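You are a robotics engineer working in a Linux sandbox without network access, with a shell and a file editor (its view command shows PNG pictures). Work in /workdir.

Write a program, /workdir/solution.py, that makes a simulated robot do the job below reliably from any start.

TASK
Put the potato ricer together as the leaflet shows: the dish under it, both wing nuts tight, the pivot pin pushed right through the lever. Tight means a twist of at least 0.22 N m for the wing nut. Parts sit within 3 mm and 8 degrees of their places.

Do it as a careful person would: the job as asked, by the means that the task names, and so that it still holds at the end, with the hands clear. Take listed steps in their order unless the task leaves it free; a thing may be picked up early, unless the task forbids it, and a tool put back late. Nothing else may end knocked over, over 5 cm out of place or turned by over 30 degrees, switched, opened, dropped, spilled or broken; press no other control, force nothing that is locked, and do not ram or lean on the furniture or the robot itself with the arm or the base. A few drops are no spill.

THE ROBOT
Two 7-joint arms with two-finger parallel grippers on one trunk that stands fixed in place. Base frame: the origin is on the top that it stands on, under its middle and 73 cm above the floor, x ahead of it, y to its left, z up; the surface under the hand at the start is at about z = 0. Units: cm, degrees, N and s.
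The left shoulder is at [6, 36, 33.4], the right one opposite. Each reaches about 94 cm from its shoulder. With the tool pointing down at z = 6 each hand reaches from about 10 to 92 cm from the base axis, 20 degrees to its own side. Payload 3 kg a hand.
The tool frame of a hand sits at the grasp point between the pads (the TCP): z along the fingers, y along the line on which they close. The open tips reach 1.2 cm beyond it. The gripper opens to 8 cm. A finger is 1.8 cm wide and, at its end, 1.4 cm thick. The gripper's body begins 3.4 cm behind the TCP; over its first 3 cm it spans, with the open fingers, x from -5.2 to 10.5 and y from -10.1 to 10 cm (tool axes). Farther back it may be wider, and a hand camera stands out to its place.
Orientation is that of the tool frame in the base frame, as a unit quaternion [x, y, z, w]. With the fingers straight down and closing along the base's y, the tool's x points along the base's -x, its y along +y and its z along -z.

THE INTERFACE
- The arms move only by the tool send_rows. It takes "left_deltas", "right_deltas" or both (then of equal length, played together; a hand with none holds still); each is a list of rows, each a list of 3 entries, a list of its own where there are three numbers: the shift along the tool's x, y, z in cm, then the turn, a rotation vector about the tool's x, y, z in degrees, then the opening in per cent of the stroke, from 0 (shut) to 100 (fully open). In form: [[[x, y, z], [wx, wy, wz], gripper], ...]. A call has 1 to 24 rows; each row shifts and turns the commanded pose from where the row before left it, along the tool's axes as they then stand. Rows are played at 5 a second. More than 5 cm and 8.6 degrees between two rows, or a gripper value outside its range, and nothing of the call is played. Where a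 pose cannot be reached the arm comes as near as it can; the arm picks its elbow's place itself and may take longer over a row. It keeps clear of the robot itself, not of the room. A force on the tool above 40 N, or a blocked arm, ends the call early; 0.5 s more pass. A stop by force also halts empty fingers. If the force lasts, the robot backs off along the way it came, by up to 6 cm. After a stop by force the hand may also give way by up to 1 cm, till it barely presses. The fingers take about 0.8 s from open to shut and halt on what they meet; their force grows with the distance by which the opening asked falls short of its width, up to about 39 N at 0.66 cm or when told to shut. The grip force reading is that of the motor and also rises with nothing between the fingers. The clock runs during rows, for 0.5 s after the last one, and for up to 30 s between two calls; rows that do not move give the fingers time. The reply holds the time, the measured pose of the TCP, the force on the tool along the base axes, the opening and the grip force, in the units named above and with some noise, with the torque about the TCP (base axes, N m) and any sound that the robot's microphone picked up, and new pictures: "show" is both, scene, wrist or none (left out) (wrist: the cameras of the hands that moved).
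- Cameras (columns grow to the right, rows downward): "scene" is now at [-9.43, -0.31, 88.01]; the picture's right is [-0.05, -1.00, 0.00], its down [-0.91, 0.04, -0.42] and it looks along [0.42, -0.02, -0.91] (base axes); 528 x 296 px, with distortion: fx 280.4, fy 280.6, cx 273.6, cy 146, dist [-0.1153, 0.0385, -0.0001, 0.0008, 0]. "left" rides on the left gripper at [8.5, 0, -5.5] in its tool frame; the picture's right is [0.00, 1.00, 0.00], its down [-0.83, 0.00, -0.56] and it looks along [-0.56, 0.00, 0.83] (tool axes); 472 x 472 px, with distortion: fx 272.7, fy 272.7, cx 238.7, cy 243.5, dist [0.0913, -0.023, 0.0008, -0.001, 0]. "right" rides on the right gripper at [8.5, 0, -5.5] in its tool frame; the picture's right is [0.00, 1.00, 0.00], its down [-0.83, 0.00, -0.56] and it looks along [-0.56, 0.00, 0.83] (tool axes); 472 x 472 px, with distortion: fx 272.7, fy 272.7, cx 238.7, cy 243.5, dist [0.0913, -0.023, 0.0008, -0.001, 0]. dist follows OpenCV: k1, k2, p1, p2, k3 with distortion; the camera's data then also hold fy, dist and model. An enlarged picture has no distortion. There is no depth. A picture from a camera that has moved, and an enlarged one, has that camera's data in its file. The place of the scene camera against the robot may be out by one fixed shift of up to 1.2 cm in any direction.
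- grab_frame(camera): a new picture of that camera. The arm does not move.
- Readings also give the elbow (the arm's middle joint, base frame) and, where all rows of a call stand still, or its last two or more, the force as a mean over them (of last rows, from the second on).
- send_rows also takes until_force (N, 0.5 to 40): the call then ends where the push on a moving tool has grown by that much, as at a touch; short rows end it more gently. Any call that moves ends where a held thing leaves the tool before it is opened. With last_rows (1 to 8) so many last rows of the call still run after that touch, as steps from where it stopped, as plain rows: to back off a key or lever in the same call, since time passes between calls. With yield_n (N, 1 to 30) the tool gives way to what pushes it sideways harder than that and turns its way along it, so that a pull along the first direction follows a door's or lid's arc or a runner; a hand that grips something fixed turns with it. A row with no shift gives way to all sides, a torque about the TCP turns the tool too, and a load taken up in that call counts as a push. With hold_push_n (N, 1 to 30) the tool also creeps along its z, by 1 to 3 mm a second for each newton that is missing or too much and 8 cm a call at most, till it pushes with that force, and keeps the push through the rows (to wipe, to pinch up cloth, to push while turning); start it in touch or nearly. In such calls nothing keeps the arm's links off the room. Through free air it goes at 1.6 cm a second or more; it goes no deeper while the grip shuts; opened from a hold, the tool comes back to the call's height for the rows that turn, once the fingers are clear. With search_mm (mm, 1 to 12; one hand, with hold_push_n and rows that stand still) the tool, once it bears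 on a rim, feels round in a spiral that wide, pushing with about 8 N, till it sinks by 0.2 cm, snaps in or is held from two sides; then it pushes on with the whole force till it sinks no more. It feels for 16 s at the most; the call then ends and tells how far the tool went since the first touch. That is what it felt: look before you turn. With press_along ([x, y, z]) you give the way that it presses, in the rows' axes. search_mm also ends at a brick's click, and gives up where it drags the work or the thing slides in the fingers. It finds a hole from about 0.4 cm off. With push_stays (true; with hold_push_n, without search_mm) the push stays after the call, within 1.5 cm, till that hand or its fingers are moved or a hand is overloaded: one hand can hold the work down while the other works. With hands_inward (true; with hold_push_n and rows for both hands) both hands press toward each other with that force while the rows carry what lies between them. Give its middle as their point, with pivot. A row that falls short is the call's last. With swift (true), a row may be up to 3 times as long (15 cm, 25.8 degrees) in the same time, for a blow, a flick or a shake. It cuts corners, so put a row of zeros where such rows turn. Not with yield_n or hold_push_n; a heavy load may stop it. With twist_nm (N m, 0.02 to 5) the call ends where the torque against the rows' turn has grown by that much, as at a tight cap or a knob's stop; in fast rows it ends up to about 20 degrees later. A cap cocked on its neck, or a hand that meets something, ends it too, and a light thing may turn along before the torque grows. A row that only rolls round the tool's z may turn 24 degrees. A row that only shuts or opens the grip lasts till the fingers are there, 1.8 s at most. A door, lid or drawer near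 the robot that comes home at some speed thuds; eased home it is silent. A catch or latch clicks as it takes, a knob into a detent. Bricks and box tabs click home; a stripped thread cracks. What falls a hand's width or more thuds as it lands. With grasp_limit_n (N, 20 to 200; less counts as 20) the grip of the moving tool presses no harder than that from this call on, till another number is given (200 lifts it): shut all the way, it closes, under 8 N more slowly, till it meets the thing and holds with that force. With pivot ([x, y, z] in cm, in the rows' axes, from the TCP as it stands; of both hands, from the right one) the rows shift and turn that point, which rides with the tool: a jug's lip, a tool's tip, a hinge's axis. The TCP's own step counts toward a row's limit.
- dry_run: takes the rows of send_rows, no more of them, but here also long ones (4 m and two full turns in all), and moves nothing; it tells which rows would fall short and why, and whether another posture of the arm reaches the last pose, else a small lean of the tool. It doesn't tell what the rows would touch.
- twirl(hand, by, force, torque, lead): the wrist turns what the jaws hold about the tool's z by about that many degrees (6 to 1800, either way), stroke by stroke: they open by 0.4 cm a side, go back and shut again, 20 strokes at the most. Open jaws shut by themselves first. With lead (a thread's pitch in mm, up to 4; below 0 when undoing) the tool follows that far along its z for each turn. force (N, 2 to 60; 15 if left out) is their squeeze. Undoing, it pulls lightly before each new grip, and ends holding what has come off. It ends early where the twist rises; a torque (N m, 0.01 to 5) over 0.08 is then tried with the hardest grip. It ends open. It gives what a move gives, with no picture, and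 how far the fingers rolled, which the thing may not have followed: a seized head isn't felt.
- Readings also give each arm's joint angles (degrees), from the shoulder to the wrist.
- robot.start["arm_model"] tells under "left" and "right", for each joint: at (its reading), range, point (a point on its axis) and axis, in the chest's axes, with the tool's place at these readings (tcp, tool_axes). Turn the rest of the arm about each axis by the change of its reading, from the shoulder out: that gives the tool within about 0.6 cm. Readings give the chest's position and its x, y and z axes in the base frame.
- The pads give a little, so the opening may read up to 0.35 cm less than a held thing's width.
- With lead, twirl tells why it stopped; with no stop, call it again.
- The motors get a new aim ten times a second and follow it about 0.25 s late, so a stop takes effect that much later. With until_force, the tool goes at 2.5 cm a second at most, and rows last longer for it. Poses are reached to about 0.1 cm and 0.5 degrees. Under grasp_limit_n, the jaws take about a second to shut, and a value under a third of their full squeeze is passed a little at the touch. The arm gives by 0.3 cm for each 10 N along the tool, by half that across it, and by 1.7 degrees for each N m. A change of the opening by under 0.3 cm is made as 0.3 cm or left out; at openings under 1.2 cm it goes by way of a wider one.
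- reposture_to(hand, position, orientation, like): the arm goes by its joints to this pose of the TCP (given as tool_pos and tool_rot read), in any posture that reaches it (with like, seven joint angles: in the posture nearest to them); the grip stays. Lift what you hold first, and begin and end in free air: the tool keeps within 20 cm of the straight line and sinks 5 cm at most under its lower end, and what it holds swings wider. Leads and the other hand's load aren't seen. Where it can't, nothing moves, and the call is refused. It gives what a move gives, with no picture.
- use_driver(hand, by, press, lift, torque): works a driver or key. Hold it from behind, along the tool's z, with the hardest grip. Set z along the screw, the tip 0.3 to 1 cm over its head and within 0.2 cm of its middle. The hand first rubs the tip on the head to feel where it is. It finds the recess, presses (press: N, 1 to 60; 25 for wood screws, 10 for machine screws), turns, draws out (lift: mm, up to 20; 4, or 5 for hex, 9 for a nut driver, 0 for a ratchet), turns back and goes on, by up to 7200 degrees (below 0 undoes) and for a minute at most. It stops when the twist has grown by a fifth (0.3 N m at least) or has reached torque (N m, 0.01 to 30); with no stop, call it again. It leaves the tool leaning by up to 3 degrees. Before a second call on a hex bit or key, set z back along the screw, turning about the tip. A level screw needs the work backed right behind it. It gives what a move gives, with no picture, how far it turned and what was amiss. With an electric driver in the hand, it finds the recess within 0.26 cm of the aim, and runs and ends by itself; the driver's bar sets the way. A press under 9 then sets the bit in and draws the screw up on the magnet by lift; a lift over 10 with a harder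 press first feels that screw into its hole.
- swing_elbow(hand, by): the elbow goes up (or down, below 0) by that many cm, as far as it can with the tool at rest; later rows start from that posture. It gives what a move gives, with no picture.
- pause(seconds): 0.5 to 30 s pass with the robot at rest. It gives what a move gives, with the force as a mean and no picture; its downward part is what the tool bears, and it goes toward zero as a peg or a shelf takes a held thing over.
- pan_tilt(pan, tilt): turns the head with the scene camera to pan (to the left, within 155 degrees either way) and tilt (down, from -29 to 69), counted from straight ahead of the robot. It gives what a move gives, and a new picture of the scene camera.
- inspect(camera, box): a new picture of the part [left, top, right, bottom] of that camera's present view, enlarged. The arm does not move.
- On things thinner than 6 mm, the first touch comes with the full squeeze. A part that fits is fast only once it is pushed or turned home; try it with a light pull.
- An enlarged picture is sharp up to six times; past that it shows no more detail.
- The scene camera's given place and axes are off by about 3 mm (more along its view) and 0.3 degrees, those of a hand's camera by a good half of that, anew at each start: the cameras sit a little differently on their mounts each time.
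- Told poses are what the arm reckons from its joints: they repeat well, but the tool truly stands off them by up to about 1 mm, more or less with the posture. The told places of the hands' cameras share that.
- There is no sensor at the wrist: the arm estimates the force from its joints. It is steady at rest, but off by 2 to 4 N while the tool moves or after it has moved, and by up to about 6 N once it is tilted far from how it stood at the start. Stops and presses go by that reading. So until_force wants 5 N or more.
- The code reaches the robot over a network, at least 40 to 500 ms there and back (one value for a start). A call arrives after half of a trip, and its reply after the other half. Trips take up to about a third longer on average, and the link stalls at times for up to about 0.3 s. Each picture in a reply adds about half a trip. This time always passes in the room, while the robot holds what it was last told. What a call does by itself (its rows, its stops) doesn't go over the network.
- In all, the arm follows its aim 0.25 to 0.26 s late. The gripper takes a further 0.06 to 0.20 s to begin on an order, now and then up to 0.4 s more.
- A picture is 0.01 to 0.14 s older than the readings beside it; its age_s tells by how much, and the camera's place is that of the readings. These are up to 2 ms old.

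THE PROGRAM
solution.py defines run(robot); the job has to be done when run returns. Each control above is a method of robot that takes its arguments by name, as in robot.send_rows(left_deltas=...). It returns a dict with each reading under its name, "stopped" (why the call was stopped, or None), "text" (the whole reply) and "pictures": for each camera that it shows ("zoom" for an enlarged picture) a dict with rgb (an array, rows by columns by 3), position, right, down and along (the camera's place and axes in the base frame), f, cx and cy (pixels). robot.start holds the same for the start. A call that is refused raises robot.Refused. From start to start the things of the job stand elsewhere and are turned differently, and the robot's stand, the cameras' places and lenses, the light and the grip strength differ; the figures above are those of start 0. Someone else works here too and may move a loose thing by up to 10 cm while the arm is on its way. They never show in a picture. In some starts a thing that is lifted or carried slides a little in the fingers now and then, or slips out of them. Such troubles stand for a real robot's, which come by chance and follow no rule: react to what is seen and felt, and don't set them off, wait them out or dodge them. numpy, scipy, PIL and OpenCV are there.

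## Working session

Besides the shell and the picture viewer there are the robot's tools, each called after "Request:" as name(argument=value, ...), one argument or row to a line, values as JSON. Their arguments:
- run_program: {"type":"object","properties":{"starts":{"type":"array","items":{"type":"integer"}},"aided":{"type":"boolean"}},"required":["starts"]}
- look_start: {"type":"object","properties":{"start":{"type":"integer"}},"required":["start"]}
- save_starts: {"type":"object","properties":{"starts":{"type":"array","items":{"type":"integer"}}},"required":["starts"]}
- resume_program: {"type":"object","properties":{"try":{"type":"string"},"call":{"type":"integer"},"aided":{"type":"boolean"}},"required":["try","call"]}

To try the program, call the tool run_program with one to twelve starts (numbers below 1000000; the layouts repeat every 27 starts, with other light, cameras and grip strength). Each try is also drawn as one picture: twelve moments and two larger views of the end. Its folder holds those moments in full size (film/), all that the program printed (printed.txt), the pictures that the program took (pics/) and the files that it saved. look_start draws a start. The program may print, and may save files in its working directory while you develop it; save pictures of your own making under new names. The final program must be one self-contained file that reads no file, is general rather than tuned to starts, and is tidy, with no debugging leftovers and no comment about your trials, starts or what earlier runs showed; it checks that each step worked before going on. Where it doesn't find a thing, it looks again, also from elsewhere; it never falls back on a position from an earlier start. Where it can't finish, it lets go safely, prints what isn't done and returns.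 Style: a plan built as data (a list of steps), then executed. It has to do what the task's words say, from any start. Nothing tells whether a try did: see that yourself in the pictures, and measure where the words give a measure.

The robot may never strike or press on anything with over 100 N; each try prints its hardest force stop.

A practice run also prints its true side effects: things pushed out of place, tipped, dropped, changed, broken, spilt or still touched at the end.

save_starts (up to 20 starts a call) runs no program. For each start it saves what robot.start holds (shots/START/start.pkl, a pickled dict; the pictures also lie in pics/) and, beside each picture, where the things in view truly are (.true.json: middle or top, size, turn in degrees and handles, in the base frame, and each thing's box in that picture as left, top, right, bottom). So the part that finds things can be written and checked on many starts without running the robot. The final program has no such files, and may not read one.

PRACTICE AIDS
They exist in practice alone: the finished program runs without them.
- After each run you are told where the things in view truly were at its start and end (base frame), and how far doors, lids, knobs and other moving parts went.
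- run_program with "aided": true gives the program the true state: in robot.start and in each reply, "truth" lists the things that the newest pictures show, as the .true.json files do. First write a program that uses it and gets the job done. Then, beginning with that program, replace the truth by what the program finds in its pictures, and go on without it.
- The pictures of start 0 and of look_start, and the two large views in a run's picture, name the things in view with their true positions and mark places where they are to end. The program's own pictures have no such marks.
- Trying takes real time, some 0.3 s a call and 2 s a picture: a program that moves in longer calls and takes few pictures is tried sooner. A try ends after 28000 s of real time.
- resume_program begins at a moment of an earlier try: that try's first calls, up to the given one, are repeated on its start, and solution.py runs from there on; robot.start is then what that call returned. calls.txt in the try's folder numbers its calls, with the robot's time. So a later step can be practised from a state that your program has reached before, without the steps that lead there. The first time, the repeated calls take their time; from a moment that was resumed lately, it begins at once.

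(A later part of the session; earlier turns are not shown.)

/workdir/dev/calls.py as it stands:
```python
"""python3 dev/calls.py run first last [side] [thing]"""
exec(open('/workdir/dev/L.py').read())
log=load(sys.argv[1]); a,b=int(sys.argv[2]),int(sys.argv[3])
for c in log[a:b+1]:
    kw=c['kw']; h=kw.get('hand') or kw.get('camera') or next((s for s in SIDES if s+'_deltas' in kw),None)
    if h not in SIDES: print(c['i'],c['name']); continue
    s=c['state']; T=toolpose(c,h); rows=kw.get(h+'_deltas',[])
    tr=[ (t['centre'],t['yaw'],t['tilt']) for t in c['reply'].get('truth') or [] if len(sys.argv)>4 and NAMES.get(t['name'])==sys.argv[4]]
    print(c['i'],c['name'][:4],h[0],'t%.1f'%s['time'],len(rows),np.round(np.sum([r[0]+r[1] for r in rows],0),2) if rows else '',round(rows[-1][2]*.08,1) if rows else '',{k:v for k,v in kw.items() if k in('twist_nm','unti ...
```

```bash
cd /workdir && awk '/^== 13/,0' runs/035_start35/dbg.txt | head -90
```

```text
== 13 put on the second wing nut 754.7 #411 cpu 152
plan nut left 11.0 2.0
   located nut 0.63 err [ 0.02 -0.03  0.  ] yaw 0.2 tilt 0.0/0 #417 cpu 153
there nut [0.05 0.01 0.02 0.05 0.32 0.02] 0.65 #420 cpu 153
grip nut 1.79 27.1
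hold nut [-0.06 -0.01 -0.09 -0.    0.14  0.21] 0.66
   held nut 0.66 err [ 0.02 -0.06  0.16] yaw 0.4 tilt 0.3/0 #423 cpu 157
   #424 reposture_to stopped (left hand): the held thing left the tool; the commanded pose is now the measured  heard: thud|stopped (left hand): the held thing left the tool; the commanded pose is now the measured one
While trying to put on the second wing nut: the nut slipped out of the left hand.
identify nut 0.20@44,59/90 0.09@48,34/90
plan nut None inf None
plan nut None inf None
plan nut None inf None
plan nut None inf None
plan nut None inf None
While trying to put on the second wing nut: no hand can get at the nut.
plan nut None inf None
plan nut None inf None
plan nut None inf None
plan nut None inf None
plan nut None inf None
While trying to put on the second wing nut: no hand can get at the nut.
identify nut 0.13@44,59/90 0.08@21,86/90 0.05@47,35/90
identify nut 0.12@44,59/90 0.08@21,86/90 0.06@47,31/90
identify nut 0.12@44,59/90 0.09@13,47/90 0.08@21,86/90
identify nut 0.12@44,59/90 0.09@13,47/90 0.08@21,86/90
While trying to put on the second wing nut: the nut was not found.
identify nut 0.20@41,60/90
plan nut None inf None
plan nut None inf None
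plan nut None inf None
plan nut None inf None
plan nut None inf None
While trying to put on the second wing nut: no hand can get at the nut.
identify nut 0.13@44,59/90 0.07@22,88/90 0.05@28,88/90
identify nut 0.12@44,59/90 0.10@47,27/90 0.10@44,60/90
identify nut 0.12@44,59/90 0.10@44,60/90 0.09@13,47/90
identify nut 0.12@44,59/90 0.10@44,60/90 0.09@13,47/90
While trying to put on the second wing nut: the nut was not found.
identify nut 0.14@44,59/90 0.05@47,36/90 0.02@24,88/0
identify nut 0.13@44,59/90 0.13@44,59/90 0.05@47,36/90
identify nut 0.13@44,59/90 0.13@44,59/90 0.08@12,47/90
identify nut 0.13@44,59/90 0.13@44,59/90 0.08@12,47/90
While trying to put on the second wing nut: the nut was not found.
identify nut 0.08@43,60/0 0.06@21,88/90 0.05@47,37/90
identify nut 0.13@44,59/90 0.08@43,60/0 0.06@21,88/90
identify nut 0.13@44,59/90 0.09@12,47/90 0.08@43,60/0
identify nut 0.13@44,59/90 0.09@12,47/90 0.08@43,60/0
While trying to put on the second wing nut: the nut was not found.
Not done: put on the second wing nut; tighten the second wing nut; lay the lever in the bridge; line up the eye of the lever; put the pivot pin in; press the pivot pin home; take the hands away.
```

```bash
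cd /workdir && python3 dev/calls.py 035_start31 183 222 cradle; cat dev/src/b_models.py
```

```text
183 insp l t305.0 0    -> [28.77  5.01 19.45] yaw 120 tilt 15.3 w 4.23 0.1 F [-2.2, -0.8, -0.9] M [0.2, -0.32, -0.15]  [([41.1, 55.5, 0.5], -98.0, 0)]
184 send l t307.4 4 [  2.76   0.12 -10.11   0.     0.     0.  ] 4.2  -> [28.82  4.98 29.95] yaw 120 tilt 15.2 w 4.23 0.1 F [-2.1, -1.1, 0.0] M [0.13, -0.34, -0.21]  [([41.1, 55.5, 0.5], -98.0, 0)]
185 repo l t311.3 0    -> [36.67 56.22 24.98] yaw -98 tilt 0.1 w 4.23 0.0 F [-1.7, 0.2, -0.3] M [0.03, -0.3, 0.01]  [([41.1, 55.5, 0.5], -98.0, 0)]
186 send l t313.6 6 [ 0.01 -0.03 17.82  0.08 -0.09 -0.13] 3.0  -> [36.75 56.21  7.14] yaw -98 tilt 0.0 w 3.03 0.0 F [-2.4, -2.6, -0.4] M [0.29, -0.3, 0.17]  [([41.1, 55.5, 0.5], -98.0, 0)]
187 insp l t313.6 0    -> [36.75 56.21  7.14] yaw -98 tilt 0.0 w 3.03 0.0 F [-2.4, -2.6, -0.4] M [0.29, -0.3, 0.17]  [([41.1, 55.5, 0.5], -98.0, 0)]
188 send l t315.1 1 [ 0.24  0.01 -0.02 -0.   -0.   -0.1 ] 3.0  -> [36.75 56.01  7.17] yaw -98 tilt 0.1 w 3.03 0.0 F [-2.2, -1.7, -0.6] M [0.24, -0.18, 0.13]  [([41.1, 55.5, 0.5], -98.0, 0)]
189 send l t318.2 12 [ 0.04  0.04  5.51 -0.08  0.09 -0.1 ] 3.0 {'until_force': 10} -> [36.76 55.97  1.63] yaw -98 tilt 0.0 w 3.03 0.0 F [-1.4, -1.2, -0.7] M [0.18, -0.34, 0.08]  [([41.1, 55.5, 0.5], -98.0, 0)]
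190 insp l t318.2 0    -> [36.76 55.97  1.63] yaw -98 tilt 0.0 w 3.03 0.0 F [-1.4, -1.2, -0.7] M [0.18, -0.34, 0.08]  [([41.1, 55.5, 0.5], -98.0, 0)]
191 send l t320.0 1 [0. 0. 0. 0. 0. 0.] 0.0  -> [36.75 55.99  1.64] yaw -98 tilt 0.0 w 0.75 23.7 F [-1.4, -1.0, -0.8] M [0.19, -0.35, 0.1]  [([41.1, 55.5, 0.5], -98.0, 0)]
192 send l t322.7 9 [  0.     0.   -23.36   0.     0.     0.  ] 0.0  -> [36.72 55.94 24.92] yaw -97 tilt 0.3 w 0.75 23.7 F [-1.8, 0.1, -0.5] M [0.1, -0.27, 0.11]  [([41.1, 55.4, 23.5], -98.0, 2)]
193 insp l t322.7 0    -> [36.72 55.94 24.92] yaw -97 tilt 0.3 w 0.75 23.7 F [-1.8, 0.1, -0.5] M [0.1, -0.27, 0.11]  [([41.1, 55.4, 23.6], -98.0, 2)]
194 repo l t327.6 0    -> [32.02 12.57 26.61] yaw 100 tilt 1.8 w 0.75 24.0 F [-1.0, -0.7, -1.1] M [0.18, -0.06, 0.06]  [([27.7, 11.8, 25.2], 99.0, 3)]
195 send l t328.7 2 [-0.12 -0.05  3.01  0.06  0.1   0.03] 0.0  -> [31.92 12.5  23.56] yaw 100 tilt 2.0 w 0.75 24.2 F [-0.2, -1.0, -0.6] M [0.1, -0.15, 0.11]  [([27.6, 11.8, 22.1], 99.0, 3)]
196 insp l t328.7 0    -> [31.92 12.5  23.56] yaw 100 tilt 2.0 w 0.75 24.2 F [-0.2, -1.0, -0.6] M [0.1, -0.15, 0.11]  [([27.6, 11.8, 22.1], 99.0, 3)]
197 insp l t328.7 0    -> [31.92 12.5  23.56] yaw 100 tilt 2.0 w 0.75 24.2 F [-0.2, -1.0, -0.6] M [0.1, -0.15, 0.11]  [([27.6, 11.8, 22.1], 99.0, 3)]
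198 send l t332.1 3 [-0.14  0.15  2.95  0.07  0.04  0.27] 0.0  -> [32.02 12.52 20.68] yaw 100 tilt 2.1 w 0.75 24.0 F [-0.6, -1.3, -0.8] M [0.1, -0.11, 0.13]  [([27.7, 11.8, 19.2], 99.0, 3)]
199 send l t336.5 24 [-0.28  0.06  6.82  0.09 -0.12 -0.06] 0.0 {'until_force': 7.0} -> [32.04 12.47 16.14] yaw 100 tilt 2.0 w 0.75 24.2 F [-1.8, -1.7, 1.3] M [0.02, -0.28, -0.01] stopped in row 18 (left hand): the force [([27.7, 11.7, 15.1], 99.0, 9)]
200 send l t337.8 24 [-0.22  0.05  6.74 -0.41  0.    0.1 ] 0.0 {'until_force': 7.0} -> [32.06 12.46 16.06] yaw 100 tilt 2.0 w 0.75 24.1 F [-5.9, -0.9, 4.1] M [0.04, -0.12, -0.06] stopped in row 3 (left hand): the force  [([27.7, 11.7, 15.1], 99.0, 9)]
201 insp l t337.8 0    -> [32.06 12.46 16.06] yaw 100 tilt 2.0 w 0.75 24.1 F [-5.9, -0.9, 4.1] M [0.04, -0.12, -0.06]  [([27.7, 11.7, 15.1], 99.0, 9)]
202 send l t340.8 8 [ 0.26 -0.04 -7.5   0.    0.    0.  ] 0.0  -> [32.14 12.46 19.58] yaw 100 tilt 1.8 w 0.0 17.8 F [-0.9, -0.8, -1.2] M [0.11, -0.22, -0.05] stopped in row 4 (left hand): the held t [([27.8, 11.8, 15.0], 100.0, 9)]
203 send l t342.0 1 [0. 0. 0. 0. 0. 0.] 3.0  -> [32.13 12.45 19.56] yaw 100 tilt 1.9 w 3.0 0.1 F [-0.8, -1.1, -1.2] M [0.12, -0.2, 0.03]  [([27.8, 11.8, 15.0], 100.0, 9)]
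204 send l t343.5 4 [ 0.13  0.01 -4.    0.    0.    0.  ] 3.0  -> [32.06 12.49 23.62] yaw 100 tilt 1.8 w 3.0 0.2 F [-1.3, -1.0, -0.2] M [0.18, -0.07, -0.05]  [([27.8, 11.8, 15.0], 100.0, 9)]
205 insp l t343.5 0    -> [32.06 12.49 23.62] yaw 100 tilt 1.8 w 3.0 0.2 F [-1.3, -1.0, -0.2] M [0.18, -0.07, -0.05]  [([27.8, 11.8, 15.0], 100.0, 9)]
206 send l t346.2 2 [ 0.15  0.01 -5.    0.    0.    0.  ] 3.0  -> [32.05 12.52 28.61] yaw 100 tilt 1.8 w 3.0 0.1 F [0.0, -2.0, -0.9] M [0.07, -0.13, 0.02]  [([27.8, 11.8, 15.0], 100.0, 9)]
207 insp l t346.2 0    -> [32.05 12.52 28.61] yaw 100 tilt 1.8 w 3.0 0.1 F [0.0, -2.0, -0.9] M [0.07, -0.13, 0.02]  [([27.8, 11.8, 15.0], 100.0, 9)]
208 send l t348.9 1 [0. 0. 0. 0. 0. 0.] 5.0  -> [32.07 12.52 28.57] yaw 100 tilt 1.8 w 4.99 0.0 F [0.1, -1.8, -0.8] M [0.06, -0.13, 0.02]  [([27.8, 11.8, 15.0], 100.0, 9)]
209 repo l t352.9 0    -> [11.63 43.2  53.89] yaw -154 tilt 16.2 w 4.99 0.1 F [-1.9, -0.9, 1.0] M [0.19, -0.24, 0.02]  [([27.8, 11.8, 15.0], 100.0, 9)]
210 repo r t355.5 0    -> [40.21 -0.79 33.63] yaw -106 tilt 6.4 w 3.55 0.1 F [0.4, 0.1, -0.9] M [-0.07, -0.09, 0.04]  [([27.8, 11.8, 15.0], 100.0, 9)]
211 repo r t356.9 0    -> [32.16 12.6  24.96] yaw -80 tilt 3.7 w 3.55 0.1 F [-0.8, 0.1, -0.8] M [0.04, -0.03, 0.02]  [([27.8, 11.8, 15.0], 100.0, 9)]
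212 send r t357.9 2 [ 0.22 -0.13  3.69  0.01 -0.19 -0.02] 3.0  -> [32.21 12.58 21.33] yaw -80 tilt 4.0 w 3.04 0.0 F [-0.1, -1.2, -0.1] M [0.18, 0.04, 0.01]  [([27.8, 11.8, 15.0], 100.0, 9)]
213 insp r t357.9 0    -> [32.21 12.58 21.33] yaw -80 tilt 4.0 w 3.04 0.0 F [-0.1, -1.2, -0.1] M [0.18, 0.04, 0.01]  [([27.8, 11.8, 15.0], 100.0, 9)]
214 send r t359.4 1 [ 0.14  0.01 -0.27  0.88 -5.54 -0.36] 3.0  -> [32.25 12.46 21.57] yaw -80 tilt 9.4 w 3.04 0.1 F [0.3, -1.0, -1.5] M [0.18, 0.03, -0.02]  [([27.8, 11.8, 15.0], 100.0, 9)]
215 send r t362.3 11 [ 0.9  -0.07  5.4  -0.2   0.31 -0.03] 3.0 {'until_force': 10} -> [32.24 12.47 16.09] yaw -79 tilt 8.8 w 3.04 0.1 F [-0.2, 0.6, 0.3] M [-0.01, 0.01, -0.07]  [([27.8, 11.8, 15.0], 100.0, 9)]
216 insp r t362.3 0    -> [32.24 12.47 16.09] yaw -79 tilt 8.8 w 3.04 0.1 F [-0.2, 0.6, 0.3] M [-0.01, 0.01, -0.07]  [([27.8, 11.8, 15.0], 100.0, 9)]
217 send r t364.1 1 [0. 0. 0. 0. 0. 0.] 0.0  -> [32.19 12.46 16.09] yaw -79 tilt 8.8 w 0.75 23.8 F [-2.6, -0.5, -0.2] M [0.01, 0.04, -0.09]  [([27.8, 11.8, 15.0], 100.0, 10)]
218 send r t365.2 4 [-1.35  0.15 -8.81  0.    0.    0.  ] 0.0  -> [32.24 12.42 21.93] yaw -79 tilt 8.8 w 0.0 16.5 F [0.0, 0.1, -2.7] M [0.01, 0.0, -0.1] stopped in row 3 (right hand): the held  [([27.8, 11.8, 15.0], 100.0, 9)]
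219 repo r t368.4 0    -> [ 25.18 -37.58  52.98] yaw 174 tilt 9.9 w 0.0 16.4 F [-1.6, -0.1, -1.6] M [0.12, 0.03, -0.11]  [([27.8, 11.8, 15.0], 100.0, 9)]
220 repo r t369.9 0    -> [ 11.6  -43.24  53.83] yaw 154 tilt 16.3 w 0.0 16.5 F [-0.1, -1.0, -1.2] M [0.02, 0.12, -0.07]  [([27.8, 11.8, 15.0], 100.0, 9)]
221 repo l t372.1 0    -> [30.62 17.81 33.41] yaw 145 tilt 28.6 w 4.99 0.1 F [-1.3, -1.1, 0.0] M [0.15, -0.14, -0.16]  [([27.8, 11.8, 15.0], 100.0, 9)]
222 send l t373.4 1 [0. 0. 0. 0. 0. 0.] 8.0  -> [30.61 17.82 33.43] yaw 145 tilt 28.5 w 8.0 0.1 F [-1.4, -1.3, -0.2] M [0.19, -0.12, -0.21]  [([27.8, 11.8, 15.0], 100.0, 9)]


# ---------------------------------------------------------------- the kit

POST = 7.0
SHOULDER_HEIGHT = 15.8
STUD_HEIGHT = 18.4
POSTS = [shift(-POST), shift(POST)]
ALONG_X = turn(Y, 90)
PIVOT = shift(0, 5.1, 3.7)
LEVER_EYE = shift(0, 9.05, 0.9)
WING = [(0.62, 1), (0.9, 0), (1.8, 0.75), (1.8, 1.7), (1.55, 2), (1.15, 2)]

MODELS = {
    "stand": Model(
        [block((-9.42, 9.42), (-5.67, 5.67), (0.08, 1.42), "red"), Tube(4.2, 4.55, 1.42, 1.8, "red")]
        + [Tube(0, 0.6, 1.42, SHOULDER_HEIGHT, "grey", post) for post in POSTS]
        + [Tube(0, 0.37, SHOULDER_HEIGHT, STUD_HEIGHT - 0.1, "grey", post) for post in POSTS], symmetry=2),
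    "post": Model([Tube(0, 0.6, 10, SHOULDER_HEIGHT, "grey"),
                   Tube(0, 0.37, SHOULDER_HEIGHT, STUD_HEIGHT - 0.1, "grey")],
                  [(0.29, shift(z=STUD_HEIGHT))], symmetry=0),
    "dish": Model([Tube(3.6, 3.85, 0, 4.3, "blue", flare=0.267), Tube(0, 3.8, 0, 0.5, "blue")],
                  [(3.53, shift(z=0.5))], symmetry=0),
    "spacer": Model([Tube(0.68, 1.17, 0, 5.5, "black")], symmetry=0),
    "cradle": Model(
        [Tube(4.1, 4.77, 0, 0.97, "red"), Tube(3.42, 4.2, 0, 0.3, "red")]
        + [Tube(0.68, 1.38, 0, 0.97, "red", post) for post in POSTS]
        + [block(xs, (-0.98, 0.98), (0, 0.97), "red") for xs in ((-6, -4.6), (4.6, 6))], symmetry=2),
    "sieve": Model([Tube(3.72, 3.99, 0, 1.97, "grey"), Tube(0, 3.9, 0, 0.3, "holes")], symmetry=0),
    "barrel": Model([Tube(3.37, 3.63, 0, 5.97, "grey")], symmetry=0),
    "plunger": Model([Tube(0, 3.27, 0, 1, "grey"), Tube(0, 0.6, 1, 10.7, "grey"),
                      Tube(0, 0.38, 10.7, 10.9, "grey")], symmetry=0),
    "bridge": Model(
        [block((-8.5, 8.5), (-1.29, 1.29), (0, 1), "red"), block((-1.17, 1.17), (-5.7, 6.4), (0, 1), "red"),
         block((-1.17, 1.17), (-5.7, -4.5), (1, 2.8), "red"), block((-1.17, 1.17), (4.2, 6.4), (1, 2.8), "red"),
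         block((-1.17, 1.17), (6.07, 6.4), (2.8, 3.6), "red"),
         Tube(0.45, 1.1, 0.45, 1.17, "red", PIVOT @ ALONG_X), Tube(0, 1.1, -1.45, -0.45, "red", PIVOT @ ALONG_X)]
        + [block(xs, (-5.7, -4.5), (2.8, 4.1), "red") for xs in ((-1.17, -0.45), (0.45, 1.17))],
        [(0.68, shift(z=1))] + [(0.46, post @ shift(z=1)) for post in POSTS]),
    "nut": Model([Tube(0.43, 0.92, 0, 1, "grey")]
                 + [Prism(WING, -0.24, 0.24, "grey", turn(Z, yaw) @ turn(X, 90)) for yaw in (0, 180)], symmetry=2),
    "lever": Model([block((-1.2, 1.2), (-9.85, -3.3), (0, 1.8), "black"),
                    block((-0.4, 0.4), (-3.3, 8.5), (0, 1.8), "grey"),
                    Tube(0.45, 0.9, -0.4, 0.4, "grey", LEVER_EYE @ ALONG_X)]),
    "pin": Model([octagon(2, 0, 2.2, "brass", shift(z=1) @ ALONG_X),
                  Tube(0, 0.385, -2.3, 0, "grey", shift(z=1) @ ALONG_X)]),
    "leaflet": Model([block((-21, 21), (0, 30.5), (0, 0.3), "print", turn(X, 60))]),
}
MODELS["posts"] = joined([MODELS["post"].moved(post) for post in POSTS], symmetry=2)

# The turn that brings a part that is the same either way up on to itself.
FLIPS = {"spacer": shift(z=5.5) @ turn(X, 180), "barrel": shift(z=5.97) @ turn(X, 180),
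         "lever": shift(z=1.8) @ turn(Y, 180)}

# The turn that leaves a part looking much the same from above, though it is not.
LOOKALIKES = {"pin": [shift(2.2) @ turn(Z, 180)]}

# How a part may lie after a fall: its turn from upright, and its symmetry about the vertical then.
TIPPED = {"spacer": [(turn(Y, 90), 2)], "barrel": [(turn(Y, 90), 2)], "plunger": [(turn(Y, 105.4), 1)],
          "pin": [(turn(Y, 90), 8)], "lever": [(turn(Y, 90), 1)],
          "nut": [(turn(X, 90) @ turn(Z, roll), 1) for roll in (0, -22, 22)]}

# Where the fingers close on a part: how much the grip is disliked, the turn about z, the point after that turn, the
# lean about x, the width that the fingers meet along y, and their opening before.
GRIPS = {
    "dish": [(0, 0, (0, 4.72, 3.7), -14, 0.45, 2.5)],
    "spacer": [(0, 0, (0, 0, 5.1), 0, 2.32, 4.2)],
    "cradle": [(abs(yaw) / 8, yaw, (0, 4.4, 1.35), 0, 0.75, 3.0) for yaw in (0, -25, 25, -50, 50)],
    "sieve": [(0, 0, (0, 3.85, 2.1), 0, 0.33, 2.0)],
    "barrel": [(0, 0, (0, 3.5, 5.4), 0, 0.35, 2.0), (20, 0, (0, 0, 5.4), 0, 7.26, 8.0)],
    "plunger": [(0, 0, (0, 0, 10), 0, 1.15, 3.4), (10, 0, (0, 0, 7.5), 0, 1.15, 3.4)],
    "bridge": [(0, 90, (-2.8, 0, 1.35), 0, 2.32, 4.2), (2, 90, (2.7, 0, 1.75), 0, 2.32, 4.2),
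               (12, 90, (-5.1, 0, 2.6), 0, 2.32, 4.2)],
    "nut": [(0, 0, (0, 0, 1.35), 0, 1.8, 4.4), (8, 90, (0, 0, 1.35), 0, 3.6, 5.4)],
    "lever": [(0, 90, (0.6, 0, 1.5), 0, 0.78, 3.0), (8, 90, (-4.6, 0, 1.5), 0, 2.4, 4.4),
              (16, 90, (5, 0, 1.5), 0, 0.78, 3.0)] + [(20, 90, (-5.5, 0, 0.9), lean, 1.8, 4.0) for lean in (-90, 90)],
    "pin": [(0, 0, (1.3, 0, 1.35), 0, 2.0, 4.0), (10, 90, (0, 0.1, 1.35), 0, 4.6, 6.4)],
}

# The fingers stand upright with their tips this high, so as to close on a low wall and not on the ledge at its foot.
LEDGES = {"cradle": 0.46}

# Grips that serve to shift a part on the table, but let it swivel when it is pushed on to the stand.
ROUGH_GRIPS = {
    "cradle": [(12, 90, (0, 6.2, 1.35), 0, 4.4, 6.4), (20, 0, (POST, 0, 1.35), 0, 2.7, 4.6)],
    "bridge": [(cost, 0, (side * x, 0, 1.35), 0, 2.58, 4.4)
               for cost, x in ((4, 2.9), (7, 4.6), (20, 7.3)) for side in (-1, 1)],
}


@functools.lru_cache(None)
def attitudes(name, model):
    """The ways in which a part can rest on the table, upright first: its pose and its model in a level frame."""
    found = [(np.eye(4), model)]
    for pose, symmetry in TIPPED.get(name, []):
        points = carry(pose, model.edges(1e3 * pose[0, :3], 0.1)[0])
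        low, high = points.min(0), points.max(0)
        pose = shift(*-(low + high)[:2] / 2, -low[2]) @ pose
        found.append((pose, model.moved(pose, symmetry)))
    return found
```

```bash
cd /workdir && cat dev/src/f_find.py dev/src/e_view.py
```

```text
# ---------------------------------------------------------------- finding parts

Match = namedtuple("Match", "score pose")
NO_MATCH = Match(0.0, None)
ON_TABLE = np.array([1, 1, 0.15, 0.3, 0.3, 6])
CLUTTER_HEIGHT = 7.0


def best(matches):
    return max(matches, key=lambda match: match.score, default=NO_MATCH)


def fit(view, thing, others, reach, doubt, certain=False):
    """The thing's pose in a picture, and how well the picture bears it out, from 0 to 1. Unless it is certain to be
    there, its colours count too, and how much of it shows."""
    model, trial = thing.model, thing.at(thing.pose)
    others = [each for each in others if each is not thing]
    for settle in (lambda: outline.search(trial.pose, reach), lambda: outline.refine(trial.pose, thing.pose, doubt)):
        outline = Outline(view, trial, others)
        if len(outline.points) < 8:
            return Match(0.0, thing.pose)
        trial.pose = settle()
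    agreement = outline.agreement(trial.pose, 0.8 + 0.03 * outline.scale)[0]
    if certain:
        return Match(agreement * min(1, len(outline.points) / 40), trial.pose)
    points = trial.cloud()
    seen = view.shows(points, others + [trial])
    colours = [view.read(view.paint(paint), view.project(points[seen & (model.paints == paint)]))
               for paint in {shape.paint for shape in model.shapes[:2]}]
    colour = min([each.mean() for each in colours if len(each)], default=0.5)
    return Match(agreement * min(1, 0.2 + 1.5 * colour) * min(1, 0.3 + outline.share), trial.pose)


def fit_resting(view, thing, others, distance, angle):
    """The same for a part that rests on the table, within a distance and a turn of where it is thought to be."""
    rest, model = min(thing.attitudes(), key=lambda each: length(each[0][2, :3] - thing.pose[2, :3]))
    lying = Thing(thing.name, level(thing.pose @ inverse(rest)), model)
    score, pose = fit(view, lying, [each for each in others if each is not thing],
                      (distance, distance, 0, angle * bool(model.symmetry)), ON_TABLE)
    return Match(score, level(pose) @ rest)


def fit_held(view, thing, others, tool, yaws, rolls, slide):
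    """The same for a part in the fingers. It may have turned about its own axis by about one of some angles, rolled
    between the pads by about one of some others, and slid on them by so much along and across the line of sight."""
    sight = carry(inverse(tool), view.eye) - carry(inverse(tool) @ thing.pose, thing.model.middle)
    jaws, matches = tool @ turn(Y, np.degrees(np.arctan2(-sight[2], sight[0]))) @ turn(X, 90), []
    for yaw, roll in itertools.product(yaws, rolls):
        inside = inverse(jaws) @ thing.pose @ turn(Z, yaw)
        start = Thing(thing.name, jaws @ turn(Z, roll), thing.model.moved(inside))
        doubt = np.r_[0.6 * np.array(slide), 0.12, 1.2, 2, 5]
        score, pose = fit(view, start, others, (*slide, 0.2, 6), doubt, certain=True)
        matches.append(Match(score, pose @ inside))
    return best(matches)


def scan(view, model, known, count):
    """The poses on the table where a plan view looks most like the top of a part."""
    scale = view.scale(np.zeros(3))
    step = max(model.radius / 14, 2 / scale)
    points, directions = model.edges(1e3 * Z, 2.5 * step)
    top = ~touches(model.shapes, points + 0.1 * Z, 0 * points + 99 * Z, 0.02) & (np.abs(directions[:, 2]) < 0.9)
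    points, directions = points[top], directions[top]
    patch = model.cloud[model.paints == model.paints[0]]
    patch = patch[::1 + len(patch) // 16]
    bare = view.open() & ~view.covered(known, 0.2)
    grain, painted = view.grain(0.7 * step * scale) * bare, view.paint(model.paints[0]) & bare
    detail = np.abs(view.grain(1)) * bare
    spots = grid(*(np.arange(low, high, step) for low, high in view.extent), [0])
    pixels, size = view.project(spots + model.middle[2] * Z), (int(2 * model.radius * scale),) * 2
    busy, coloured = (view.read(cv2.boxFilter(np.float32(each), -1, size, normalize=False), pixels) / scale
                      for each in (detail, painted))
    sweep = 360 / model.symmetry if model.symmetry else 1
    yaws = spaced(0, sweep, np.degrees(1.7 * step / model.radius))
    spots = spots[(busy > 0.3 * len(points) * step) & (coloured > model.radius * scale / 2)]
    scores = np.zeros((len(spots), len(yaws)))
    batches = np.array_split(np.arange(len(spots)), 1 + len(spots) // 2000)
    for (index, yaw), batch in itertools.product(enumerate(yaws), batches):
        edge, ahead, inside, outside = (each @ rotation(Z, yaw).T for each in (
            points, points + 0.01 * directions, patch, model.surroundings[::2]))
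        likely = batch[view.read(painted, view.project(inside + spots[batch, None])).mean(1) > 0.25]
        here = spots[likely, None]
        pixels = view.project(edge + here)
        along = unit(view.project(ahead + here) - pixels)
        match = (view.read(grain, pixels) * (along[..., 1] + 1j * along[..., 0]) ** 2).real.mean(1)
        around = 1 - view.read(detail, view.project(outside + here)).mean(1)
        scores[likely, index] = match / (0.4 + 0.6 * view.read(bare, pixels).mean(1)) * around ** (6 / model.radius)
    poses = []
    while len(poses) < count and scores.size and scores.max() > 0:
        where, which = np.unravel_index(scores.argmax(), scores.shape)
        poses.append(flat(*spots[where, :2], yaws[which]))
        turned = np.abs((yaws - yaws[which] + sweep / 2) % sweep - sweep / 2)
        scores[np.ix_(length(spots - spots[where]) < model.radius, (turned < 60) | (model.symmetry != 1))] = 0
    return poses, step


def specks(view, known, count):
    """The spots where a plan view shows something small and grey by itself, with sharp edges in all directions."""
    def spread(image, size):
        return cv2.GaussianBlur(np.float32(image), (0, 0), size * scale)

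    scale = view.scale(np.zeros(3))
    grey = np.log(cv2.GaussianBlur(view.rgb, (0, 0), 0.8).sum(-1) + 30)
    slope = cv2.Sobel(grey, cv2.CV_32F, 1, 0) + 1j * cv2.Sobel(grey, cv2.CV_32F, 0, 1)
    slope *= view.open() & ~view.covered(known, 0.6)
    grain = slope ** 2 / (np.abs(slope) + 1e-6)
    near, wide = (spread(np.abs(slope), size) - np.hypot(spread(grain.real, size), spread(grain.imag, size))
                  for size in (0.7, 2.5))
    strength = near / (wide + 0.05) * np.minimum(1, 5 * spread(view.paint("grey"), 0.7))
    peaks = np.argwhere((strength == cv2.dilate(strength, np.ones((int(4 * scale),) * 2))) & (strength > 0.1))
    spots = view.on_table(peaks[np.argsort(-strength[tuple(peaks.T)])[:count], ::-1])
    return spots + (view.eye - spots) / view.eye[2]


def turned_starts(thing, spot, ways):
    """A part at a spot on the table in all the ways in which it can lie, roughly."""
    return [thing.at(flat(*spot[:2], yaw) @ rest) for rest, model in ways
            for yaw in range(0, 360 // (model.symmetry or 360), 36)]


def isolation(view, thing, known):
    """How bare the table is round a thing, from 0 to 1."""
    band = view.covered([thing], 2) & ~view.covered([thing, *known], 0.7) & view.open()
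    return 1 - np.abs(view.grain(1)[band]).sum() / (1 + band.sum())


def overlaps(thing, others):
    own = thing.cloud()[:, :2]
    taken = [FIXTURES.cloud[FIXTURES.cloud[:, 2] < 4, :2]] + [each.cloud()[:, :2] for each in others]
    return any((cKDTree(first).query(second, distance_upper_bound=0.5)[0] < 0.5).mean() > 0.3
               for points in taken for first, second in ((own, points), (points, own)))


def rate(view, starts, known, distance, angle):
    """How well a plan view bears out a part that lies by itself on the table, near one of some poses."""
    score, pose = best(fit_resting(view, thing, known, distance, angle) for thing in starts)
    found = starts[0].at(pose)
    return Match(score * isolation(view, found, known) ** min(3, 12 / found.model.radius), pose)


def candidates(view, thing, known, ways):
    """Where a plan view may show a part, resting in one of some ways, apart from the known things."""
    found = []
    if thing.name == "nut":
        found += [rate(view, turned_starts(thing, spot, ways), known, 1.4, 20) for spot in specks(view, known, 4)]
    else:
        for rest, model in ways:
            poses, step = scan(view, model, known, 4)
            found += [rate(view, [thing.at(pose @ rest)], known, 1.5 * step, np.degrees(2 * step / model.radius))
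                      for pose in poses]
    return [match for match in found if not overlaps(thing.at(match.pose), known)]


def confirm(views, thing, known):
    """How well all the views that show its place bear out a part; those from near by count most."""
    weights = [view.shows(thing.cloud(), known).mean() ** 2 * 40 / view.eye[2] for view in views]
    votes, pose = 0.0, None
    for index in np.argsort(weights)[::-1]:
        view, weight = views[index], weights[index]
        if weight > 0.05:
            distance = 1.5 if pose is None or view.eye[2] > 60 else 0.5
            start = thing if pose is None else thing.at(pose)
            match = rate(view, [start], known, distance, 30 / thing.model.radius)
            votes, pose = votes + weight * match.score, match.pose if pose is None else pose
    return Match(votes / (sum(weights) + 0.15), thing.pose if pose is None else pose)


def identify(views, thing, known, ways, likelihood):
    """The place that the views bear out best for a part, given how likely each place is beforehand."""
    def weighed(match):
        return Match(match.score * likelihood(match.pose), match.pose)

    found = sorted((weighed(match) for view in views for match in candidates(view, thing, known, ways)),
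                   key=lambda match: -match.score)
    chosen = []
    for match in found:
        gaps = [apart(match.pose, each.nearest(each.pose, match.pose)) for each in chosen]
        if match.score > 0.4 * found[0].score and not any(np.less(gap, (1.5, 15)).all() for gap in gaps):
            chosen.append(thing.at(match.pose))
    rated = [weighed(confirm(views, each, known)) for first in chosen[:6] for each in [first, *first.lookalikes()]]
    print("identify", thing.name, " ".join("%.2f@%.0f,%.0f/%.0f" % (m.score, *m.pose[:2, 3], tilt_of(m.pose)) for m in sorted(rated, key=lambda m: -m.score)[:3]))  # DEBUG
    return best(rated)


def chart(views, things):
    """Points that stand for whatever else is on the table, and the spots where nothing can be put down.
    What stands as far back as the leaflet is taken to be as tall."""
    xs, ys = np.arange(-10.0, 76), np.arange(-90.0, 91)
    cells = grid(xs, ys, [0])
    plain, busy, beside = np.zeros((3, len(cells)), bool)
    for view in views:
        marked = (np.abs(view.grain(1)) > 0.6) | ~view.paint("grey") | view.paint("black")
        seen, pixels = view.shows(cells), view.project(cells)
        known = view.covered(things, 1.8)
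        marked = view.read(cv2.blur(np.float32(marked & ~known & view.open()), (19, 19)) > 0.12, pixels)
        known = view.read(known, pixels)
        plain |= seen & ~marked & ~known
        busy |= seen & marked & ~known
        beside |= seen & view.read(view.covered([each for each in things if each.name != "leaflet"], 1.8), pixels)
    busy = cv2.morphologyEx(np.uint8(busy & ~plain).reshape(len(xs), -1), cv2.MORPH_OPEN, np.ones((3, 3))).ravel() > 0
    leaflet = next(each for each in things if each.name == "leaflet")
    tops = (1.75 * carry(inverse(leaflet.pose), cells)[:, 1]).clip(CLUTTER_HEIGHT, leaflet.model.high[2] + 1)
    clutter = [cells[busy] + share * np.outer(tops[busy], Z) for share in (1, 0.75, 0.5, 0.25)]
    return np.vstack(clutter), cells[busy | ~(plain | beside)]

# ---------------------------------------------------------------- pictures

class View:
    """A picture, its camera, and what of the robot stands in its way."""

    def __init__(self, picture, pose=None, balls=np.zeros((0, 4)), hand=()):
        self.rgb = picture["rgb"].astype(np.float32)
        axes = np.array([picture[key] for key in ("right", "down", "along")]).T
        self.pose = frame(picture["position"], axes) if pose is None else pose
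        self.focus = np.array([picture["f"], picture.get("fy", picture["f"])])
        self.centre = np.array([picture["cx"], picture["cy"]])
        self.distortion = picture.get("dist")
        self.size = np.array(self.rgb.shape[1::-1])
        self.blank = self.rgb.max(-1) < 0
        self.balls, self.hand = balls, hand
        self.extent, self.maps = None, {}

    @property
    def eye(self):
        return self.pose[:3, 3]

    def scale(self, point):
        """Pixels to the cm at a point."""
        return self.focus[0] / max(1.0, (point - self.eye) @ self.pose[:3, 2])

    def project(self, points):
        local = (points - self.eye) @ self.pose[:3, :3]
        slopes = local[..., :2] / np.maximum(local[..., 2:], 1e-3)
        if self.distortion is not None:
            square = np.minimum((slopes ** 2).sum(-1, keepdims=True), 2.5)
            slopes = slopes * (1 + self.distortion[0] * square + self.distortion[1] * square ** 2)
        return self.centre + self.focus * slopes

    def read(self, image, pixels):
        """The values of a map of this picture at the nearest pixels."""
        pixels = np.rint(pixels).astype(int).clip(0, self.size - 1)
        return image[pixels[..., 1], pixels[..., 0]]

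    def sample(self, pixels):
        pixels = pixels.astype(np.float32)
        return cv2.remap(self.rgb, pixels[..., 0], pixels[..., 1], cv2.INTER_LINEAR, borderMode=cv2.BORDER_REPLICATE)

    def shows(self, points, things=()):
        """Which points lie in the picture, with neither the robot nor one of the things before them."""
        pixels = self.project(points)
        seen = ((pixels >= 3) & (pixels <= self.size - 4)).all(-1) & ~self.read(self.blank, pixels)
        rays = self.eye - points
        for x, y, z, radius in self.balls:
            share = ((((x, y, z) - points) * rays).sum(-1) / (rays ** 2).sum(-1)).clip(0, 1)
            seen &= length(points + share[:, None] * rays - (x, y, z)) > radius
        seen &= ~touches(self.hand, points, rays, 0)
        for thing in things:
            seen &= ~touches(thing.model.shapes, carry(inverse(thing.pose), points), rays @ thing.pose[:3, :3], -0.02)
        return seen

    def open(self):
        """The pixels through which the table is not hidden by the robot."""
        if "open" not in self.maps:
            pixels = grid(*(np.arange(0, size, 4) + 1.5 for size in self.size[::-1]))[:, ::-1]
            seen = self.shows(self.on_table(pixels)).reshape(len(range(0, self.size[1], 4)), -1)
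            self.maps["open"] = seen.repeat(4, 0).repeat(4, 1)[:self.size[1], :self.size[0]]
        return self.maps["open"]

    def on_table(self, pixels):
        rays = np.c_[(pixels - self.centre) / self.focus, np.ones(len(pixels))] @ self.pose[:3, :3].T
        return self.eye + rays * (self.eye[2] / np.maximum(-rays[:, 2:], 1e-3))

    def grain(self, blur):
        """The direction of the edge at each pixel as a complex number of twice its angle, near 0 where there is none."""
        blur = max(0.8, round(2 * blur) / 2)
        if blur not in self.maps:
            width = min(2.5, 0.5 + 0.4 * blur)
            smooth = cv2.GaussianBlur(self.rgb, (0, 0), width)
            slope = cv2.Sobel(smooth, cv2.CV_32F, 1, 0) + 1j * cv2.Sobel(smooth, cv2.CV_32F, 0, 1)
            steep = np.sqrt((np.abs(slope) ** 2).sum(-1)) + 1e-3
            ridge = (steep - 0.8 * cv2.GaussianBlur(steep, (0, 0), 3.5 * width)).clip(0) ** 2
            floor = (1.2 * np.median(steep[~self.blank][::7]) + 8 / width) ** 2
            grain = (slope ** 2).sum(-1) / steep ** 2 * ridge / (ridge + floor) * ~self.blank
            grain = cv2.GaussianBlur(grain.real, (0, 0), 0.6 * blur) + 1j * cv2.GaussianBlur(grain.imag, (0, 0), 0.6 * blur)
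            self.maps[blur] = grain / np.hypot(np.abs(grain), 0.45 * width / blur)
        return self.maps[blur]

    def paint(self, name):
        """Which pixels could be of this colour or pattern."""
        if name not in self.maps:
            red, green, blue = np.moveaxis(np.log(cv2.GaussianBlur(self.rgb, (0, 0), 1) + 10), -1, 0)
            scale = np.clip(self.scale(self.on_table(self.size[None] / 2)[0]), 3, 100)
            coarse = cv2.resize(self.rgb.max(-1).clip(0, 255).astype(np.uint8), None, fx=1 / scale, fy=1 / scale)
            usual = cv2.resize(cv2.medianBlur(coarse, 13), tuple(self.size)) if self.extent else np.percentile(coarse, 65)
            bright = np.maximum(red, blue) - np.log(usual + 10.0)
            grey = (np.abs(red - green - 0.05) < 0.25) & (np.abs(blue - green + 0.2) < 0.28)
            grain = self.grain(1)
            busy = cv2.blur(np.abs(grain), (int(7 * scale),) * 2)
            local = cv2.blur(np.dstack([np.abs(grain), grain.real, grain.imag]), (int(1.5 * scale),) * 2)
            self.maps.update(red=red - green > 0.5, blue=blue - red > 0.05, black=grey & (bright < -0.55),
                             brass=(blue - green < -0.7) & (red - green < 0.5), grey=grey, print=grey & (busy > 0.12),
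                             holes=local[..., 0] - length(local[..., 1:]) > 0.15)
        return self.maps[name]

    def covered(self, things, grow):
        """The pixels taken up by things, and those within grow cm of them."""
        mask = np.zeros(self.blank.shape, np.uint8)
        for thing in things:
            width = 1 + int(2 * grow * self.scale(thing.pose[:3, 3]))
            for shape in thing.model.shapes:
                pixels = self.project(carry(thing.pose @ shape.pose, shape.edges(1e3 * Z, 0.7)[:, :3]))
                hull = cv2.convexHull(pixels.clip(-5e3, 5e3).round().astype(np.int32))
                cv2.fillConvexPoly(mask, hull, 1)
                cv2.polylines(mask, [hull], True, 1, width)
        return mask > 0


def plan_view(tiles, low, high, scale):
    """Pictures taken from one place, joined into one that looks straight down on the table from there."""
    eye = tiles[0].eye
    columns, rows = np.arange(high[1], low[1], -1 / scale), np.arange(high[0], low[0], -1 / scale)
    view = View(dict(rgb=np.zeros((len(rows), len(columns), 3)), position=eye, right=-Y, down=-X, along=-Z,
                     f=scale * eye[2], cx=(high[1] - eye[1]) * scale, cy=(high[0] - eye[0]) * scale),
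                balls=tiles[0].balls, hand=tiles[0].hand)
    weights = np.zeros(view.blank.shape, np.float32)
    for tile in tiles:
        tile_lens, own_lens = (np.array([[each.focus[0], 0, each.centre[0]], [0, each.focus[1], each.centre[1]], Z])
                               for each in (tile, view))
        warp = tile_lens @ tile.pose[:3, :3].T @ view.pose[:3, :3] @ np.linalg.inv(own_lens)
        pixels = grid(*(np.arange(size) for size in tile.blank.shape)).reshape(*tile.blank.shape, 2)
        ramp = np.minimum(pixels, np.array(tile.blank.shape) - 1 - pixels).min(-1).clip(0, 25).astype(np.float32)
        rgb, weight = (cv2.warpPerspective(image, warp, tuple(view.size), flags=cv2.INTER_LINEAR | cv2.WARP_INVERSE_MAP)
                       for image in (tile.rgb, ramp))
        shared = (weights > 0) & (weight > 0)
        if shared.sum() > 200:
            rgb *= np.median(view.rgb[shared] / weights[shared, None] / (rgb[shared] + 0.5), axis=0)
        view.rgb += weight[..., None] * rgb
        weights += weight
    view.extent = tuple(zip(low, high))
    view.rgb /= np.maximum(weights, 1e-6)[..., None]
    view.blank = cv2.dilate(np.uint8(weights == 0), np.ones((7, 7))) > 0
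    return view


# ---------------------------------------------------------------- fitting a part to a picture

class Outline:
    """The edges of a thing that a picture can show."""

    def __init__(self, view, thing, others=(), spacing=5):
        self.view = view
        self.scale = view.scale(carry(thing.pose, thing.model.middle))
        points, directions = thing.model.edges(carry(inverse(thing.pose), view.eye), max(0.1, spacing / self.scale))
        seen = view.shows(carry(thing.pose, points), [each for each in others if each is not thing])
        self.points, self.directions = points[seen], directions[seen]
        self.share = seen.sum() / max(1, len(seen))

    def project(self, pose):
        """Pixels, unit normals and weights of the edge points; edges that run along the view count little."""
        pixels = self.view.project(carry(pose, self.points))
        along = (self.view.project(carry(pose, self.points + 0.01 * self.directions)) - pixels) / 0.01
        return pixels, unit(along)[:, ::-1] * (1, -1), np.minimum(1, length(along) / self.scale)

    def agreement(self, pose, blur=1.0, shifts=np.zeros((1, 3))):
        """How well the picture's edges follow the outline, from 0 to 1, for each shift of the pose."""
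        _, normals, weights = self.project(pose)
        pixels = self.view.project(carry(pose, self.points) + shifts[:, None])
        found = self.view.read(self.view.grain(blur), pixels)
        return (found @ (weights * (normals[:, 0] - 1j * normals[:, 1]) ** 2)).real / max(weights.sum(), 1e-6)

    def search(self, pose, reach):
        """The best pose within a reach along the part's x, y and z and in degrees about its z."""
        arc = np.radians(length(self.points[:, :2]).max())
        reach = np.multiply(reach, (1, 1, 1, arc))
        while True:
            step = max(reach.max() / 7, 1.2 / self.scale)
            *offsets, arcs = [step * np.arange(-count, count + 1) for count in np.round(reach / step)]
            shifts = grid(*offsets) @ pose[:3, :3].T
            turned = [pose @ turn(Z, yaw) for yaw in arcs / arc]
            scores = np.array([self.agreement(each, 0.7 * step * self.scale, shifts) for each in turned])
            which, where = np.unravel_index(scores.argmax(), scores.shape)
            pose = frame(shifts[where]) @ turned[which]
            if step < max(0.08, 2.5 / self.scale):
                return pose
            reach = np.minimum(reach, 1.5 * step)

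    def crossings(self, pose, stride):
        """Where the picture has edges across each edge point, in cm, and how clear they are."""
        pixels, normals, weights = self.project(pose)
        across = np.arange(-9, 10)[:, None] * stride * self.scale * normals[:, None]
        profile = sum(self.view.sample(pixels[:, None] + across + side * normals[:, None, ::-1] * (1, -1))
                      for side in (-2, -1, 0, 1, 2)) / 5
        slope = length(profile[:, 2:] - profile[:, :-2])
        before, here, after = slope[:, :-2], slope[:, 1:-1], slope[:, 2:]
        places = np.arange(-7, 8) + ((after - before) / np.maximum(4 * here - 2 * before - 2 * after, 1e-6)).clip(-0.5, 0.5)
        floor = 3 * np.percentile(slope, 25) + 2
        clear = here ** 2 / (here ** 2 + floor ** 2) * np.sqrt(here / (here.max(1, keepdims=True) + 1e-6))
        rates = np.array([((self.view.project(carry(pose @ twist(0.01 * step), self.points)) - pixels) * normals).sum(1)
                          for step in np.eye(6)]).T / 0.01 / self.scale
        return places * stride, clear * ((here >= before) & (here > after)), weights, rates

    def refine(self, pose, expected, doubt):
        """The pose that fits best, given the standard deviations of the expected one."""
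        stride = max(0.018, 0.7 / self.scale)
        prior = np.diag(1 / np.square(doubt))
        for widths in ((5, 4, 3, 3), (3, 2.5, 2, 2, 1.6, 1.6)):
            places, clear, weights, rates = self.crossings(pose, stride)
            offset, step = untwist(inverse(expected) @ pose), np.zeros(6)
            for width in widths:
                votes = clear * np.exp(-0.5 * ((places - (rates @ step)[:, None]) / (width * stride)) ** 2)
                total = votes.sum(1) + 1e-9
                trust = weights * total / (total + 0.15) * 15 / len(weights) / (1.5 * stride) ** 2
                information = rates.T @ (trust[:, None] * rates)
                step = np.linalg.solve(information + prior,
                                       rates.T @ (trust * (votes * places).sum(1) / total) - prior @ offset)
            pose = pose @ twist(step)
        return pose
```

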